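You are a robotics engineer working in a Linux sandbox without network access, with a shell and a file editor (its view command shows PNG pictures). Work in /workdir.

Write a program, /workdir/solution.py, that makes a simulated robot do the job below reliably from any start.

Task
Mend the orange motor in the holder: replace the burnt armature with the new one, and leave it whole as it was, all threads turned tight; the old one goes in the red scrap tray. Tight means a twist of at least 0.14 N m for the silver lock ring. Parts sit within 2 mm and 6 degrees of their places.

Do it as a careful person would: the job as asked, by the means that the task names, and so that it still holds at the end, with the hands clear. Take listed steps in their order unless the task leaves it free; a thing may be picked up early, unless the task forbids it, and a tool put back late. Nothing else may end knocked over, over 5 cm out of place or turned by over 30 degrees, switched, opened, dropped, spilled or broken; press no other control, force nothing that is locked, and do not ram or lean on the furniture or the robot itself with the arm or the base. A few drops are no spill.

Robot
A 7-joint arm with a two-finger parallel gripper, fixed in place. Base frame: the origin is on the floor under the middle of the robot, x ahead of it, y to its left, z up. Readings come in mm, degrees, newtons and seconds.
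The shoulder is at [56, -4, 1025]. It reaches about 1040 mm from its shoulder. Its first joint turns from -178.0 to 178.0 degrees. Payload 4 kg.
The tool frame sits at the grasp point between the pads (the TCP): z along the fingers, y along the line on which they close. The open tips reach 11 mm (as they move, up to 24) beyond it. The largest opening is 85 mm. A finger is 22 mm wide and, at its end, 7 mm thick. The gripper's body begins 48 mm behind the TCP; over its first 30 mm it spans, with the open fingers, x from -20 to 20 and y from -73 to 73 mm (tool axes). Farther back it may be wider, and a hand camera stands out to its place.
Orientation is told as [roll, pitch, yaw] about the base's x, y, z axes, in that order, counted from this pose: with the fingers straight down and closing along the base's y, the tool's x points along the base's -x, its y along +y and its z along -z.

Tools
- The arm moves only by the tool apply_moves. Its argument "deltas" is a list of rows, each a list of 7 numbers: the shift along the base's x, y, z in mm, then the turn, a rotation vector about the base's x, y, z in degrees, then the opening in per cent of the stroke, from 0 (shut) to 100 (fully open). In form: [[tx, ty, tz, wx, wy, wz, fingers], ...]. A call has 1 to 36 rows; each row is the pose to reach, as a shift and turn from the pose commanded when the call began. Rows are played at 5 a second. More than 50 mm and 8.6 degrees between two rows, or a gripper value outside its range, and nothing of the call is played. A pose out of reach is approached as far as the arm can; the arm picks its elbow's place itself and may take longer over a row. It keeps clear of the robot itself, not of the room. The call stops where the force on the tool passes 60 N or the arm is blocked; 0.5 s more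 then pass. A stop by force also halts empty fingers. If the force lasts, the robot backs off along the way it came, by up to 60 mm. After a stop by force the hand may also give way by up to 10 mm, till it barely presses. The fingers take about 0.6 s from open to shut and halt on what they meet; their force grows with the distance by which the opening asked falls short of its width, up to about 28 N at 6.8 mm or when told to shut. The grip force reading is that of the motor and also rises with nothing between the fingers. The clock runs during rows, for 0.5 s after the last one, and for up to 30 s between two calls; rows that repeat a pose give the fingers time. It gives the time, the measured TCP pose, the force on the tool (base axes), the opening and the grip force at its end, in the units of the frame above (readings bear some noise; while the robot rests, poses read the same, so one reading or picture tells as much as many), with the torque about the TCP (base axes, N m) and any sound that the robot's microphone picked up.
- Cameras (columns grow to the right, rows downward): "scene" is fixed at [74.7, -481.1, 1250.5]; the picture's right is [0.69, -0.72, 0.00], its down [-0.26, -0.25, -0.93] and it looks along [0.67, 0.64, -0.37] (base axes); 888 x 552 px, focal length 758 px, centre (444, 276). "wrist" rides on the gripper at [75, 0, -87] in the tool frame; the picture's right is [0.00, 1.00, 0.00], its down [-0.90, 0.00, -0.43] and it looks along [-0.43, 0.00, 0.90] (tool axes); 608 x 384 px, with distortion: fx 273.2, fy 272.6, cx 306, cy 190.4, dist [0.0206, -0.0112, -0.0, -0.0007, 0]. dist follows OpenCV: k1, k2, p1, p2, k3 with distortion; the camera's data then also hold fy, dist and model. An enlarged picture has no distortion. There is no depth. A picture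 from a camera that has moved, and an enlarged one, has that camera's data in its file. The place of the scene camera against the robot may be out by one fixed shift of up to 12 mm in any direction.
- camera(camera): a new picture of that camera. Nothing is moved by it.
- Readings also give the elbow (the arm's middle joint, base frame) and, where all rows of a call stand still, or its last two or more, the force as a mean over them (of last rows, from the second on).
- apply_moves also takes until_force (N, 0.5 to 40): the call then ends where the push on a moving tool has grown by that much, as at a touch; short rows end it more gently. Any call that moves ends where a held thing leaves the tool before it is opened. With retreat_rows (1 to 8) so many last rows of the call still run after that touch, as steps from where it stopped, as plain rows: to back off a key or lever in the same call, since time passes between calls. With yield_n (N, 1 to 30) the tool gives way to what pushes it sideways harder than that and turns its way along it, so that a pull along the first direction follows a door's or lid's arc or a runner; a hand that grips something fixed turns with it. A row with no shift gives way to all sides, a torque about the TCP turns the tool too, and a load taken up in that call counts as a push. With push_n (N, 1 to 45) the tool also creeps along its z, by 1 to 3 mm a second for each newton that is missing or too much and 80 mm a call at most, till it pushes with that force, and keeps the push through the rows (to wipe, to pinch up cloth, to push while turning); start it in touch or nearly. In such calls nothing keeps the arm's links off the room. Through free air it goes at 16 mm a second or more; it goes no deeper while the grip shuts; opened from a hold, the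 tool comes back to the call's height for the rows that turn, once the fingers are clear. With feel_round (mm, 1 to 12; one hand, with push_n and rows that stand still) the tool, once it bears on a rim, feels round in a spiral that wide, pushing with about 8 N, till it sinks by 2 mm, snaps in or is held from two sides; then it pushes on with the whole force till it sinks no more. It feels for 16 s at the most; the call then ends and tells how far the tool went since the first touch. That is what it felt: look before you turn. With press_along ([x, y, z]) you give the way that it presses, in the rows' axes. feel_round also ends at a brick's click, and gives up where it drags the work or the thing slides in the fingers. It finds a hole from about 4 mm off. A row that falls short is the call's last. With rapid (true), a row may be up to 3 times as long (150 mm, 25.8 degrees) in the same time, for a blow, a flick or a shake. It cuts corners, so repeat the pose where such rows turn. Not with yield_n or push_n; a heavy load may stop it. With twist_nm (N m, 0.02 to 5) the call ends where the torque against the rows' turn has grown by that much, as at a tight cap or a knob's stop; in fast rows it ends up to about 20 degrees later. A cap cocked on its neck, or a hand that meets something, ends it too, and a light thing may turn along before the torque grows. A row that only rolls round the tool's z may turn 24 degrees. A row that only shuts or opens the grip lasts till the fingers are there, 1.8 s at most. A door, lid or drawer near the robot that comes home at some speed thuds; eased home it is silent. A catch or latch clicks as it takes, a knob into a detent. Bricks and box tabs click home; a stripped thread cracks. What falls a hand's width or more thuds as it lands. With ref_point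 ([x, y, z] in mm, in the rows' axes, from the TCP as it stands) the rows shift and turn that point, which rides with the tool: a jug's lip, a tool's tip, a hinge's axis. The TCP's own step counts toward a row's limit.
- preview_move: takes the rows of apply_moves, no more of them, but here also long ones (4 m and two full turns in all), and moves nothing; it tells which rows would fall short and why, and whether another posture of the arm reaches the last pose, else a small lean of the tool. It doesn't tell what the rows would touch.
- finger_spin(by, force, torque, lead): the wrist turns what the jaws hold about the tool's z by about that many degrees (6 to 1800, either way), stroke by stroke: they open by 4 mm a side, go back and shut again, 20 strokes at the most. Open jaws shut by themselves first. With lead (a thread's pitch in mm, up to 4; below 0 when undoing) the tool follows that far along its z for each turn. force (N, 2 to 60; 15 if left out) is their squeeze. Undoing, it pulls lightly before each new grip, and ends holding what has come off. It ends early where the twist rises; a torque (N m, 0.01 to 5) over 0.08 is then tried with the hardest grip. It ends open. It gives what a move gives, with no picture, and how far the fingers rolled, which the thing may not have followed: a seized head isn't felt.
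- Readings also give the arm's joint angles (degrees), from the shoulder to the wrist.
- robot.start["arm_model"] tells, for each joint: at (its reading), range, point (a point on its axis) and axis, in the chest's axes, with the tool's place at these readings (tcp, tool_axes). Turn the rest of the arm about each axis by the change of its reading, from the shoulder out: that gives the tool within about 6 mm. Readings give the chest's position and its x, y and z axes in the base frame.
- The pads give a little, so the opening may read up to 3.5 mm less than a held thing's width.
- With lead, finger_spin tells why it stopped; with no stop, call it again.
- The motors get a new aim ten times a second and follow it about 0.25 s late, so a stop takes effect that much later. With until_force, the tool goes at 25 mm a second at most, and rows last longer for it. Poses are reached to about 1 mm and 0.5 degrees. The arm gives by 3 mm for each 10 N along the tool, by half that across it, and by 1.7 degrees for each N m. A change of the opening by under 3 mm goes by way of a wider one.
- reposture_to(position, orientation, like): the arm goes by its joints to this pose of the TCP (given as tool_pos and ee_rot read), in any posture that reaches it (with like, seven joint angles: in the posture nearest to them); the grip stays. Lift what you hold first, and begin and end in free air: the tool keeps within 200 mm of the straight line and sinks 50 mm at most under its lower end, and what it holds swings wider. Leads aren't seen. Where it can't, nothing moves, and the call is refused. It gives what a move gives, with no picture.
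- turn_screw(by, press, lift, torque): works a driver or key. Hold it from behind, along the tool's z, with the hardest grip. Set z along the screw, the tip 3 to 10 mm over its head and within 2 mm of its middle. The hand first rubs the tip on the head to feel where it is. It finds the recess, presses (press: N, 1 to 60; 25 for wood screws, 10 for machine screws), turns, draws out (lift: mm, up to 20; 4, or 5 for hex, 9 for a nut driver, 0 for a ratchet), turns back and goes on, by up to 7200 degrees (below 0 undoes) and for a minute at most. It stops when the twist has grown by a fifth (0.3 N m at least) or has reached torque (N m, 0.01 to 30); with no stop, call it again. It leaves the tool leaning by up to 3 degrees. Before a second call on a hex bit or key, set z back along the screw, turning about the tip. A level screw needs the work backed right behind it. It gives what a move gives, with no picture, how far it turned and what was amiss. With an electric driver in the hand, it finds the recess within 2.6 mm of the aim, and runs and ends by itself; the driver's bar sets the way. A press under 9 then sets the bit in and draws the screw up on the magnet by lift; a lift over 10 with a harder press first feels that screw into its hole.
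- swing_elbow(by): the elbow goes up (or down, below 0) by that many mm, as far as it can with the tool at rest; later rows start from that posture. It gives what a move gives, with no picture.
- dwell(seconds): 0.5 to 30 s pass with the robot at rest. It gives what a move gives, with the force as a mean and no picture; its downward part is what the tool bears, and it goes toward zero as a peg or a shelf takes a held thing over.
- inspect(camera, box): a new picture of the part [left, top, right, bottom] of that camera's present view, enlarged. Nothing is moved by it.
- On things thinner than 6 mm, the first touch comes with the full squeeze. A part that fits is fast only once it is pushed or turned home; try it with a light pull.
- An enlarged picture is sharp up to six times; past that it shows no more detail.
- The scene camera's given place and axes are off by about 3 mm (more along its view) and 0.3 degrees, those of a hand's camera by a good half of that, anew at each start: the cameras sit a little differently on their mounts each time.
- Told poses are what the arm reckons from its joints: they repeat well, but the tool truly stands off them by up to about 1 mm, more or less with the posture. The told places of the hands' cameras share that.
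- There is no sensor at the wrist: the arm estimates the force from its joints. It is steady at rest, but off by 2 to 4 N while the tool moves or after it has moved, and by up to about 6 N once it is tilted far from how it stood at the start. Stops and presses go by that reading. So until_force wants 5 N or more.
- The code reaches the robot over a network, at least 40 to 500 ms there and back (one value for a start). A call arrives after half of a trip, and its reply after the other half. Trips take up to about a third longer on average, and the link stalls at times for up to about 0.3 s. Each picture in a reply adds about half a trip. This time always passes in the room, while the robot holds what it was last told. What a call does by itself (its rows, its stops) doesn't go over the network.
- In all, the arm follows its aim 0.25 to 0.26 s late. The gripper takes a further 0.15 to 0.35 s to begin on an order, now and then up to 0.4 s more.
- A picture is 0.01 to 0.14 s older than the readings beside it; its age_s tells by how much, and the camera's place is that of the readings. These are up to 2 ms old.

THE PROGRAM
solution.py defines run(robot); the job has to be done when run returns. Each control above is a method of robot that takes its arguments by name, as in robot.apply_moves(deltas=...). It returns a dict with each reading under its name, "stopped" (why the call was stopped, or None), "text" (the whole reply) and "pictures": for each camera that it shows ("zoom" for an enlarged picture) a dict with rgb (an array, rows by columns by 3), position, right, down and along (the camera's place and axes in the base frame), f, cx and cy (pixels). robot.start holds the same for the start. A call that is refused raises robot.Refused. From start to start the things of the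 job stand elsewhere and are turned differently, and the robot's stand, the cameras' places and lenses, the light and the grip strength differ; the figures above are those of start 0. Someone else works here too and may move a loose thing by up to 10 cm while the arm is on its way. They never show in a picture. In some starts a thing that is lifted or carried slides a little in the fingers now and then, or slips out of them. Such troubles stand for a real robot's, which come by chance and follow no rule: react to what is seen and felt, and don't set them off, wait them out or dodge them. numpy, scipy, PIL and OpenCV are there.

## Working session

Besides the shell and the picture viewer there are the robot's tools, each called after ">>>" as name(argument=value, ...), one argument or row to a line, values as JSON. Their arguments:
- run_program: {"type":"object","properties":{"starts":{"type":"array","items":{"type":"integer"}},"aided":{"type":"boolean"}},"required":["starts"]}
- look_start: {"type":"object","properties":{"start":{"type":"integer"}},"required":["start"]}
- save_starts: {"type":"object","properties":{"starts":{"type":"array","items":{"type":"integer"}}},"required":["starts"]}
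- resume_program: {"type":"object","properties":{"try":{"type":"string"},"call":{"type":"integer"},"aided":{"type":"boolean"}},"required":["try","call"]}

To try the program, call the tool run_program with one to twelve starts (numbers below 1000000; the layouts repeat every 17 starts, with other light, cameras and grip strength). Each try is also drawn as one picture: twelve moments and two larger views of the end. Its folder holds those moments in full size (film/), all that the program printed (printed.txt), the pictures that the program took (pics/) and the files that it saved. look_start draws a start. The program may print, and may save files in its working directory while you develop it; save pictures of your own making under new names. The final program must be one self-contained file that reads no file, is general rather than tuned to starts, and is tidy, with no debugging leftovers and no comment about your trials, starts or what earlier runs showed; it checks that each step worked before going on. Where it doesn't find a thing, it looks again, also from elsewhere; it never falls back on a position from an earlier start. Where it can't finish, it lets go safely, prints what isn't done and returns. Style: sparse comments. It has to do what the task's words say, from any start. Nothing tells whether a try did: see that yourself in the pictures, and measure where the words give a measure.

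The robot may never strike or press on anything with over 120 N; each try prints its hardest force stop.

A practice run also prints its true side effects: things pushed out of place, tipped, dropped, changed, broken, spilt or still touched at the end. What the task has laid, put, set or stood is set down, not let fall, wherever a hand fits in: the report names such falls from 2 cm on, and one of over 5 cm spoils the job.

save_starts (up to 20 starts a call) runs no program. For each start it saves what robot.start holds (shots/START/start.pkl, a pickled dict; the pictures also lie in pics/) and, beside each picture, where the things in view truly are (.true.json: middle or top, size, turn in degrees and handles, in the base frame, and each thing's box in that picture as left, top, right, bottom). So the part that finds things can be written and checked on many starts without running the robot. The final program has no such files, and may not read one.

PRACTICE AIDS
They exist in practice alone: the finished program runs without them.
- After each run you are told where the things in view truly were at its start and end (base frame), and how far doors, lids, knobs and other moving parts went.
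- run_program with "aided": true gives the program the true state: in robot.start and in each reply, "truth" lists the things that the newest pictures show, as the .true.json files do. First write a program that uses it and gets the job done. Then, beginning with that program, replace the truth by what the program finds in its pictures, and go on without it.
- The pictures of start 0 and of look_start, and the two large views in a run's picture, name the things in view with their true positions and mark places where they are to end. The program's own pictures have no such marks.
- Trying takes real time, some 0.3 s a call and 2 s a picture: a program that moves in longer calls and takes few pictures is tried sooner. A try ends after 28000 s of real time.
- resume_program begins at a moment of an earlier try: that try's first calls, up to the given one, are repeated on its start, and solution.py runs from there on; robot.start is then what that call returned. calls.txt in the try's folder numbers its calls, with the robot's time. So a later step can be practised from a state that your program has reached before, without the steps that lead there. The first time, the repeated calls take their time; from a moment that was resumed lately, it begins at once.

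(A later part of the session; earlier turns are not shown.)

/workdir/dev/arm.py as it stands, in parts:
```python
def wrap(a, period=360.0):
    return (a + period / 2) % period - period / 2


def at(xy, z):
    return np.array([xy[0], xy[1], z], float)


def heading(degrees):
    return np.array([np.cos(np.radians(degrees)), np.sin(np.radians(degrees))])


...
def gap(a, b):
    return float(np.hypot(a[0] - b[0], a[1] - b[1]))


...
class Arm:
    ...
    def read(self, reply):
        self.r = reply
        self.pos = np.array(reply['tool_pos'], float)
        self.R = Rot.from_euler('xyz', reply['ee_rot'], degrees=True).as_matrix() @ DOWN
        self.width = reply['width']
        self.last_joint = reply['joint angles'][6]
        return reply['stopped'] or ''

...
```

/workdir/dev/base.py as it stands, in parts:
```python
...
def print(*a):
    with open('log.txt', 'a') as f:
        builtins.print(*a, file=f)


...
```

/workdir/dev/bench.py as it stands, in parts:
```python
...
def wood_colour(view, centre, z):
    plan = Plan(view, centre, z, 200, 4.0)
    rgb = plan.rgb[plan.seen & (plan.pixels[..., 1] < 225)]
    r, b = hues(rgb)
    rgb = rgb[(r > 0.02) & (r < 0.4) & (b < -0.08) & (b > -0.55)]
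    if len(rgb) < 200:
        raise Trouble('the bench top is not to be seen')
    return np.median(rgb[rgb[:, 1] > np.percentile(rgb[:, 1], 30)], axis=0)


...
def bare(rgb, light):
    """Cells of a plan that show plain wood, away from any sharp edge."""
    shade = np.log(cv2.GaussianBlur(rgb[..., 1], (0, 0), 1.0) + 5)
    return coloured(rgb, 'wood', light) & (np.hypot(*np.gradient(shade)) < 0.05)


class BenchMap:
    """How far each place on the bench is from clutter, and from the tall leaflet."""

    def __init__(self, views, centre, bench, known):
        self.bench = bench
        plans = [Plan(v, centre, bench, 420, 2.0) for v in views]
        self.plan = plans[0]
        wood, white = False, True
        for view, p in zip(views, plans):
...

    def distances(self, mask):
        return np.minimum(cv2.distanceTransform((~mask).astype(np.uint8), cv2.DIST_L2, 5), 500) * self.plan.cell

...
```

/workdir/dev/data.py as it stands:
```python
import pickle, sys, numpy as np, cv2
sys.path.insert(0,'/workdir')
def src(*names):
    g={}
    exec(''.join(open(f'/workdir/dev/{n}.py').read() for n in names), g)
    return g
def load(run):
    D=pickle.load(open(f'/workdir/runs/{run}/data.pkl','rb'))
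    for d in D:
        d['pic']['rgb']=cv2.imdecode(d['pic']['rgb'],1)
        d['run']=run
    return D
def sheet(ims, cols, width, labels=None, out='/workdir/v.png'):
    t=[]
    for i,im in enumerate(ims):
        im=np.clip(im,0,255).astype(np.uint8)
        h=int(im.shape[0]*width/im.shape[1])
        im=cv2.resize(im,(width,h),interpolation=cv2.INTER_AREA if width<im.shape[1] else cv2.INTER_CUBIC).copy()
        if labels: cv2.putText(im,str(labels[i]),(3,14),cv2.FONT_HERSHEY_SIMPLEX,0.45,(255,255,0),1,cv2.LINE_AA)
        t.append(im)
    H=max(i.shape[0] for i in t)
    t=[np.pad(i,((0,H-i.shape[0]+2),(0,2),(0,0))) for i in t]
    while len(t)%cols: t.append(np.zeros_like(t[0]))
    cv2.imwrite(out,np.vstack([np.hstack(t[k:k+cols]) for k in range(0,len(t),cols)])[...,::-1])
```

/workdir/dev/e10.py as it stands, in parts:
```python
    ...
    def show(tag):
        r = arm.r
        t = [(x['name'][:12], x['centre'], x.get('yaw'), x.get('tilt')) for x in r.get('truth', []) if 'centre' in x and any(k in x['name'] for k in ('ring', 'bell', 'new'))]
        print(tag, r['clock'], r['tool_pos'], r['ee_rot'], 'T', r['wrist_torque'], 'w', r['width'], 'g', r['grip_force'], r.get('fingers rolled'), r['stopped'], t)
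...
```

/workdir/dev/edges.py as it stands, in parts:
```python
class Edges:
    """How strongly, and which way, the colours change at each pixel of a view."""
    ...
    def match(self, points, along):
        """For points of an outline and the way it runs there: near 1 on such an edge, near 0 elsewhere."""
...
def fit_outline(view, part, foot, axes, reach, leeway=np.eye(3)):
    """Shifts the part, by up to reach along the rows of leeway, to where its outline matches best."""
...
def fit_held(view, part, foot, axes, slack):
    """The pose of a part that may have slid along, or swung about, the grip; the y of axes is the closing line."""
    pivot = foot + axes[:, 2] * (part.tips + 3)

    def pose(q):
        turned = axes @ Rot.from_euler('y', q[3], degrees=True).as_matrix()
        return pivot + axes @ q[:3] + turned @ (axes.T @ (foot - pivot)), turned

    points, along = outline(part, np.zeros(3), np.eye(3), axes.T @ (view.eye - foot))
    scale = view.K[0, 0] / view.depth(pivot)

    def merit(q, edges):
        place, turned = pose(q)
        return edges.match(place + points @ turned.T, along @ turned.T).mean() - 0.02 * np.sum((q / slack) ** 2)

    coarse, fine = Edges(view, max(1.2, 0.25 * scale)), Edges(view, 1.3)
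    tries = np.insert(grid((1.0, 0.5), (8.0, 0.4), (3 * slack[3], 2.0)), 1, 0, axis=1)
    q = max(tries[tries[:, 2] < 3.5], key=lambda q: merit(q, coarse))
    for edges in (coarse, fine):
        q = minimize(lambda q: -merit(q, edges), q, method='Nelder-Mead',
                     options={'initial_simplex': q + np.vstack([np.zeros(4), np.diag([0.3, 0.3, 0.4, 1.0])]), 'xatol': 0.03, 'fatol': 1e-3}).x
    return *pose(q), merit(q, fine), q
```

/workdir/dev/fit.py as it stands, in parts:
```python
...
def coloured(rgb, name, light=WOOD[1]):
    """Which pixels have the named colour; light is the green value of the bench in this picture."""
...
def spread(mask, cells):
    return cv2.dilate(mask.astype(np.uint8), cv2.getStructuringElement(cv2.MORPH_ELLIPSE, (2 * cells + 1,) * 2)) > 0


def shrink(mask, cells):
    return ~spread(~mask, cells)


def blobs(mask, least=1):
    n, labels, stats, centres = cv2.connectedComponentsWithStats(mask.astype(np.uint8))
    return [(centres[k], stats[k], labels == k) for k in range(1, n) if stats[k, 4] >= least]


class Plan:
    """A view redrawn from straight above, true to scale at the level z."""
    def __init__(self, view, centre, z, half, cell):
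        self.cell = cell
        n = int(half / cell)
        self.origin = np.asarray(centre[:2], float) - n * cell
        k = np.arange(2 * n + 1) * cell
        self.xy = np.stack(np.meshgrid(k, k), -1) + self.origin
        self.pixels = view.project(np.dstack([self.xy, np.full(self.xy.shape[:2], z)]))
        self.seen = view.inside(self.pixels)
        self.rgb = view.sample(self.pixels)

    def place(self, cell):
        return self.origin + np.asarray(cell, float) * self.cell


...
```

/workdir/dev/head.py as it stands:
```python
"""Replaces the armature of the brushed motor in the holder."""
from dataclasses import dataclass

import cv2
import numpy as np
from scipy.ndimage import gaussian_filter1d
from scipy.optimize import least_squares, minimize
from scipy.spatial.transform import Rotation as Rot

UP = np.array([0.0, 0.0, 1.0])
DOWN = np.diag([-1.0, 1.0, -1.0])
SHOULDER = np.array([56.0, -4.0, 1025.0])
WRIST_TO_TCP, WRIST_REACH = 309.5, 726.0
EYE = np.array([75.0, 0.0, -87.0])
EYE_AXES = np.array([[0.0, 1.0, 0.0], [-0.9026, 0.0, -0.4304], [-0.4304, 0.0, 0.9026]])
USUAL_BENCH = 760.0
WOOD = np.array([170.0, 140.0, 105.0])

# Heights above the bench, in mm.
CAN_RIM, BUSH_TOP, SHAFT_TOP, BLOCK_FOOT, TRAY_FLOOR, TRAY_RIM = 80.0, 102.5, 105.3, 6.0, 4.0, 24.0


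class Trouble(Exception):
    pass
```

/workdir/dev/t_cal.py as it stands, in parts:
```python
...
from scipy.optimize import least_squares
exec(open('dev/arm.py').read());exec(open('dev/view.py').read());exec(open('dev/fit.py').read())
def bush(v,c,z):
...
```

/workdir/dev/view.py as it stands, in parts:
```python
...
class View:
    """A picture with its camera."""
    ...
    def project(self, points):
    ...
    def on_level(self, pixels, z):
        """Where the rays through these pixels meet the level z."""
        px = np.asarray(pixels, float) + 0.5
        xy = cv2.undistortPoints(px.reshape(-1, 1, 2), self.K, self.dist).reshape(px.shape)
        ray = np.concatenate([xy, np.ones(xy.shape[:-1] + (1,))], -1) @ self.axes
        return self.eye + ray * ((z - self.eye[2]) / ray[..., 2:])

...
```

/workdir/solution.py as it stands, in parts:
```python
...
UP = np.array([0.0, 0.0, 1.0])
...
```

View /workdir/v.png

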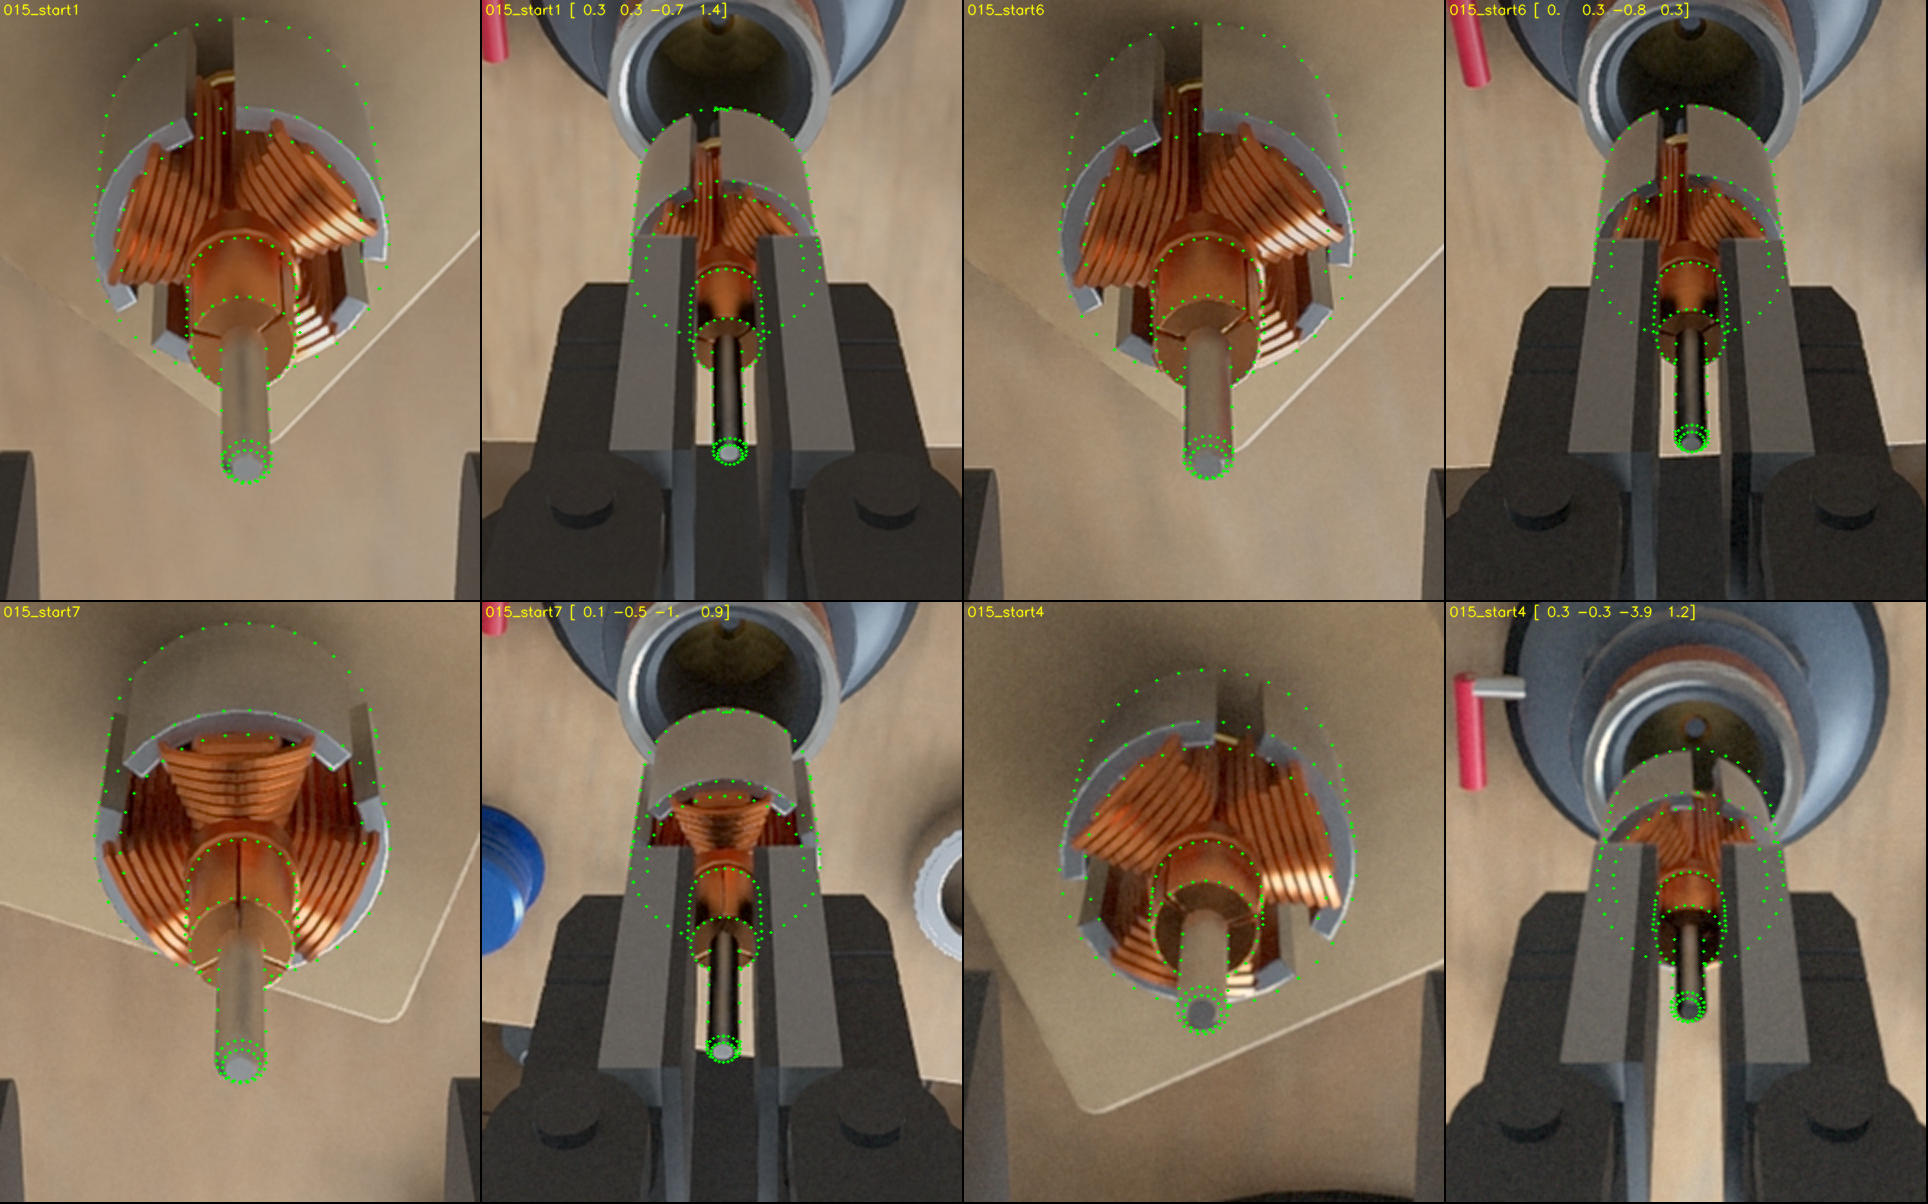

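```bash
cd /workdir; cat > dev/parts.py <<'EOF'


@dataclass(frozen=True)
class Part:
    name: str
    colour: str
    height: float
    seat: float        # its foot above the bench when it sits in the motor
    width: float       # between the pads
    tips: float        # the finger tips above its foot
    clear: float       # how well its outline matches when it is in plain view
    profile: tuple     # (radius, height) round its section
    faint: tuple = ()  # corners of the section that show no edge

    @property
    def radius(self):
        return max(r for r, h in self.profile)


ROTOR = ((0, 73.3), (1.1, 73.3), (1.6, 72.8), (1.6, 56.4), (3.7, 56.4), (4.05, 47.4), (8.5, 44), (9.5, 40.2), (11.5, 40.2),
         (11.5, 20.4), (9, 20.4), (7, 15), (1.6, 14), (1.6, 0), (0, 0))
RING = Part('lock ring', 'pale', 10.4, 75.0, 44.1, 1.2, 0.68,
            ((15.45, 10.4), (21.7, 10.3), (21.8, 0), (17.9, 0), (17.9, 8.4), (15.45, 8.8)))
BELL = Part('end bell', 'blue', 22.5, 80.0, 30.1, 3.5, 0.8,
            ((1.8, 22.5), (5.07, 22.5), (5.07, 20.5), (13.45, 20.5), (14.9, 18.9), (15, 2), (17.5, 1.9), (17.5, 0),
             (13, 0), (13, 16), (1.8, 16)), (2, 5))
SPACER = Part('spacer', 'pale', 8.0, 88.0, 12.1, 1.2, 0.73,
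              ((1.8, 6.85), (2.9, 8), (5.62, 8), (6, 7.6), (6, 0.4), (5.62, 0), (2.9, 0), (1.8, 1.15)))
PLATE = Part('brush plate', 'green', 10.3, 77.4, 22.7, 3.6, 0.75, ((4.4, 2.65), (14.7, 2.65), (14.7, 0.6), (4.4, 0.6)))
BURNT = Part('burnt armature', 'dark', 73.3, 32.0, 7.7, 48.8, 0.4, ROTOR, (0, 3, 6, 10, 11, 14))
NEW = Part('new armature', 'copper', 73.3, 32.0, 7.7, 48.8, 0.47, ROTOR, (0, 3, 6, 10, 11, 14))
EOF
cat > dev/t_abs.py <<'EOF'
import sys,time; sys.path.insert(0,'/workdir/dev')
from data import *
import glob
g=src('head','arm','view','fit','parts','edges'); globals().update(g)
runs=[r.split('/')[-1] for r in sorted(glob.glob('/workdir/runs/01[45]*'))]
P={p.name:p for p in (RING,BELL,SPACER,PLATE,NEW,BURNT)}
above={BELL:[RING],SPACER:[BELL],PLATE:[SPACER],BURNT:[PLATE],NEW:[PLATE]}
res={};acc=0
us=np.arange(4,13,0.1); 
for r in runs:
    for d in load(r):
        if not d['tag'] or d['tag'][1] is None: continue
        part=P[d['tag'][0]]; w=d['where']
        v=View(d['pic'],d['mount'],d['gains'])
        if 'take_from_bench' in w:
            if part is PLATE and 'still' not in w:
                f,m=fit_outline(v,part,d['tag'][1],np.eye(3),(4,4,0)); E=Edges(v,1.3)
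                a=d['truth'][part.name]['yaw']; U=at(heading(a),0); V=at(heading(a+90),0)
                s=np.linspace(-2.5,2.5,8)[:,None]
                hs=np.arange(9,11.6,0.2)
                acc=acc+np.array([[[np.mean([E.match(f+h*UP+sg*u*U+s*V,V+0*s).mean() for sg in (-1,1)]) for u in us],
                       [np.mean([E.match(f+h*UP+sg*(8.3+s*0.8)*U+s2*(u-3)*V,U+0*s).mean() for sg in (-1,1) for s2 in (-1,1)]) for u in us]] for h in hs])
            continue
        if 'fit_in' in w and part is RING or 'tighten' in w: continue
        for p in [part]+above.get(part,[]):
            foot=at(d['motor'],d['bench']+p.seat)
            f,m=fit_outline(v,p,foot,np.eye(3),(0.35,0.35,6))
            res.setdefault((p.name,p is part),[]).append((m/p.clear,f[2]-foot[2]))
for k,v in sorted(res.items()):
    v=np.array(v); print(k,'match',v[:,0].min().round(2),v[:,0].max().round(2),'z',v[:,1].min().round(1),v[:,1].mean().round(1),v[:,1].max().round(1))
for k in (0,1):
    m=acc[:,k]
    for j in range(1,len(us)-1):
        i=m[:,j].argmax()
        if m[i,j]>=m[:,j-1:j+2].max() and m[i,j]>4: print(k,round(us[j]-3*k,1),round(hs[i],1),round(m[i,j]/12,2))
EOF
time python3 dev/t_abs.py
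```

```text
('brush plate', False) match 0.55 0.8 z -1.9 0.2 1.2
('brush plate', True) match 0.72 0.89 z -1.4 -0.2 1.1
('burnt armature', True) match 0.83 1.09 z -0.8 0.3 1.2
('end bell', False) match 0.18 0.28 z -6.1 -3.3 -1.6
('end bell', True) match 0.96 1.02 z -0.3 0.3 1.1
('lock ring', False) match 0.28 0.37 z -0.3 3.4 6.3
('lock ring', True) match 0.63 0.67 z -0.7 0.4 1.6
('new armature', True) match 0.82 1.01 z -1.5 -0.3 0.2
('spacer', False) match 0.14 0.25 z -6.3 -5.2 -1.1
('spacer', True) match 0.74 0.85 z -0.6 0.0 0.6
0 4.3 9.0 0.76
0 5.2 10.0 0.94
0 11.6 9.4 0.9
1 2.9 9.0 0.42
1 3.9 10.8 0.84
1 4.7 9.4 0.74
1 5.9 11.4 0.38
1 7.6 9.8 0.49
real	0m39.197s
user	0m36.019s
sys	0m3.154s
```

```bash
cd /workdir; cp dev/job.py dev/job_aided_old.py; python3 - <<'EOF'
s=open('dev/edges.py').read()
s=s.replace("    return *pose(q), merit(q, fine), q\n","    return *pose(q), merit(q, fine)\n")
s+='''

def tower_heading(view, foot):
    """The heading of the line through the brush plate's two towers, if they show."""
    u, v = np.linspace(6, 10.6, 5), np.linspace(-2.6, 2.6, 5)
    points = np.array([(a, b, PLATE.height) for a in (5.3, 11.35) for b in v] + [(a, b, PLATE.height) for b in (-3.6, 3.6) for a in u])
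    along = np.repeat(np.eye(3)[[1, 0]], 10, axis=0)
    turns = Rot.from_euler('z', np.arange(360)[:, None], degrees=True).as_matrix().transpose(0, 2, 1)
    match = Edges(view, 2.0).match(foot + points @ turns, along @ turns).mean(-1).reshape(2, 180).mean(0)
    return float(match.argmax()) if match.max() > 0.4 else None
'''
open('dev/edges.py','w').write(s)

s=open('dev/bench.py').read()
a=s.index('class BenchMap'); b=s.index('    def distances')
s=s[:a]+'''def cover(view, plan, posts, bench):
    """The cells of a plan that these (xy, radius, height) posts hide from the view."""
    mask = np.zeros(plan.seen.shape, np.uint8)
    for xy, radius, height in posts:
        rims = [at(xy + (radius + 4) * heading(a), bench + h) for a in range(0, 360, 20) for h in (0, height + 4)]
        cells = (view.on_level(view.project(rims), plan.z)[:, :2] - plan.origin) / plan.cell
        cv2.fillConvexPoly(mask, cv2.convexHull(np.round(cells).astype(np.int32)), 1)
    return mask > 0


def copper_spots(views, centre, bench):
    """Places where both views show an armature's worth of copper at the height of one standing in its block."""
    plans = [Plan(v, centre, bench + BLOCK_FOOT + 45, 300, 1.5) for v in views]
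    both = np.all([spread(coloured(p.rgb, 'copper') & p.seen, 1) for p in plans], axis=0)
    found = [(box[4], plans[0].place(c)) for c, box, _ in blobs(both, 30) if max(box[2:4]) * plans[0].cell < 40]
    return [xy for size, xy in sorted(found, key=lambda f: -f[0]) if gap(xy, centre) > 45]


class BenchMap:
    """How far each place on the bench is from clutter, and from the tall leaflet."""

    def __init__(self, views, centre, bench):
        self.bench = bench
        plans = [Plan(v, centre, bench, 420, 2.0) for v in views]
        self.plan = plans[0]
        wood, white = False, True
        for view, p in zip(views, plans):
            seen, light = p.seen & (p.pixels[..., 1] < ABOVE_FINGERS), wood_colour(view, centre, bench)[1]
            rgb = cv2.blur(p.rgb, (2, 2))
            wood = wood | bare(rgb, light) & seen
            white = white & (coloured(rgb, 'pale', light) | ~seen)
        self.top = spread(hull(max(blobs(shrink(wood, 2)), key=lambda b: b[1][4])[2]), 3)
        self.wood = wood & self.top
        tall = np.zeros(wood.shape, bool)
        for _, _, mask in blobs(shrink(white & ~wood & self.top & self.plan.seen, 2), 1000):
            tall |= hull(mask)
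        self.tall, self.edge = self.distances(spread(tall, 2)), self.distances(~self.top)
        self.leave_out([])

    def leave_out(self, known):
        """Takes the (xy, radius) discs of known things out of the clutter."""
        clutter = self.top & ~self.wood
        for xy, radius in known:
            clutter &= np.linalg.norm(self.plan.xy - xy, axis=-1) > radius
        self.clutter = self.distances(spread(shrink(clutter, 1), 1))

'''+s[b:]
s=s.replace("plan.pixels[..., 1] < 225","plan.pixels[..., 1] < ABOVE_FINGERS")
open('dev/bench.py','w').write(s)

s=open('dev/fit.py').read()
s=s.replace("        self.cell = cell\n","        self.cell, self.z = cell, z\n")
s=s.replace('''def blobs(''','''def hull(mask):
    corners = cv2.convexHull(np.argwhere(mask)[:, ::-1].astype(np.int32))
    return cv2.fillConvexPoly(np.zeros(mask.shape, np.uint8), corners, 1) > 0


def blobs(''')
open('dev/fit.py','w').write(s)
s=open('dev/head.py').read()
s=s.replace("USUAL_BENCH = 760.0\n","ABOVE_FINGERS = 225  # rows of the hand camera's picture that open fingers leave free\nUSUAL_BENCH = 760.0\n")
s=s.replace("CAN_RIM, BUSH_TOP, SHAFT_TOP, BLOCK_FOOT, TRAY_FLOOR, TRAY_RIM = 80.0, 102.5, 105.3, 6.0, 4.0, 24.0\n","CAN_RIM, BUSH_TOP, SHAFT_TOP, BLOCK_FOOT, TRAY_FLOOR, TRAY_RIM = 80.0, 102.5, 105.3, 6.0, 4.0, 24.0\nTHREAD = 3.2  # the lock ring's travel\n")
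open('dev/head.py','w').write(s)
EOF
cat > dev/t_surv.py <<'EOF'
import sys,time; sys.path.insert(0,'/workdir/dev')
from data import *
import glob
g=src('head','arm','view','fit','parts','edges','bench'); globals().update(g)
runs=[r.split('/')[-1] for r in sorted(glob.glob('/workdir/runs/01[45]*'))]
for r in runs:
    D=load(r); out=[]
    S=[d for d in D if 'overlook<survey' in d['where']]
    for a,b in list(zip(S[::2],S[1::2]))[:2]:
        vs=[View(d['pic'],d['mount'],d['gains']) for d in (a,b)]
        c=copper_spots(vs,a['motor'],a['bench'])
        out.append([(x-b['truth']['new armature']['centre'][:2]).round(0).tolist() for x in c])
    hs=[]
    for d in D:
        if d['tag'] and d['tag'][1] is not None and d['tag'][0] in ('brush plate','burnt armature'):
            v=View(d['pic'],d['mount'],d['gains']); bench='bench' in d['where']
            f,m=fit_outline(v,PLATE,d['tag'][1] if bench else at(d['motor'],d['bench']+PLATE.seat),np.eye(3),(4,4,0) if bench else (.35,.35,6))
            h=tower_heading(v,f); hs.append(None if h is None else wrap(h-d['truth']['brush plate']['yaw'],180))
    print(r,out,hs)
EOF
python3 dev/t_surv.py
```

```text
014_start15 [[[-6.0, 3.0]], [[-4.0, -0.0]]] [0.0, None, 0.0, 0.0, 0.0]
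014_start5 [[[0.0, 1.0]], [[-2.0, 1.0]]] [0.0, None, 0.0, 0.0, -1.0]
015_start1 [[[-4.0, -3.0]], [[-3.0, -1.0]]] [0.0, None, 0.0, 1.0, 1.0]
015_start10 [[[-5.0, 1.0]], [[-3.0, 1.0]]] [0.0, None, -1.0, 0.0, 0.0]
015_start11 [[[-4.0, -1.0]], [[-4.0, 0.0]]] [0.0, None, 0.0, 0.0, 0.0]
015_start13 [[[1.0, 1.0]], [[-1.0, 1.0]]] [0.0]
015_start14 [[[-2.0, 1.0]], [[-2.0, 1.0]]] []
015_start2 [[[-3.0, -1.0]], [[-2.0, -0.0]]] [0.0, None, 0.0, 0.0, 0.0]
015_start3 [[[0.0, 1.0]], [[1.0, 3.0]]] [0.0, None, 0.0, 0.0, 0.0]
015_start4 [[[0.0, 3.0]], [[-2.0, 1.0]]] [0.0, None, 0.0, 0.0, 0.0]
015_start6 [[[-1.0, -0.0]], [[-3.0, 1.0]]] [0.0, None, 1.0, 0.0, 0.0]
015_start7 [[[-4.0, 2.0]], [[-4.0, 0.0]]] [0.0, None, -1.0, 0.0, 0.0]
015_start8 [[[-2.0, 1.0]], [[-3.0, -1.0]]] [0.0, None, 0.0, -1.0, 0.0]
015_start9 [[[0.0, -1.0]], [[-1.0, -0.0]]] [0.0, None, 0.0, -1.0, 0.0]
```

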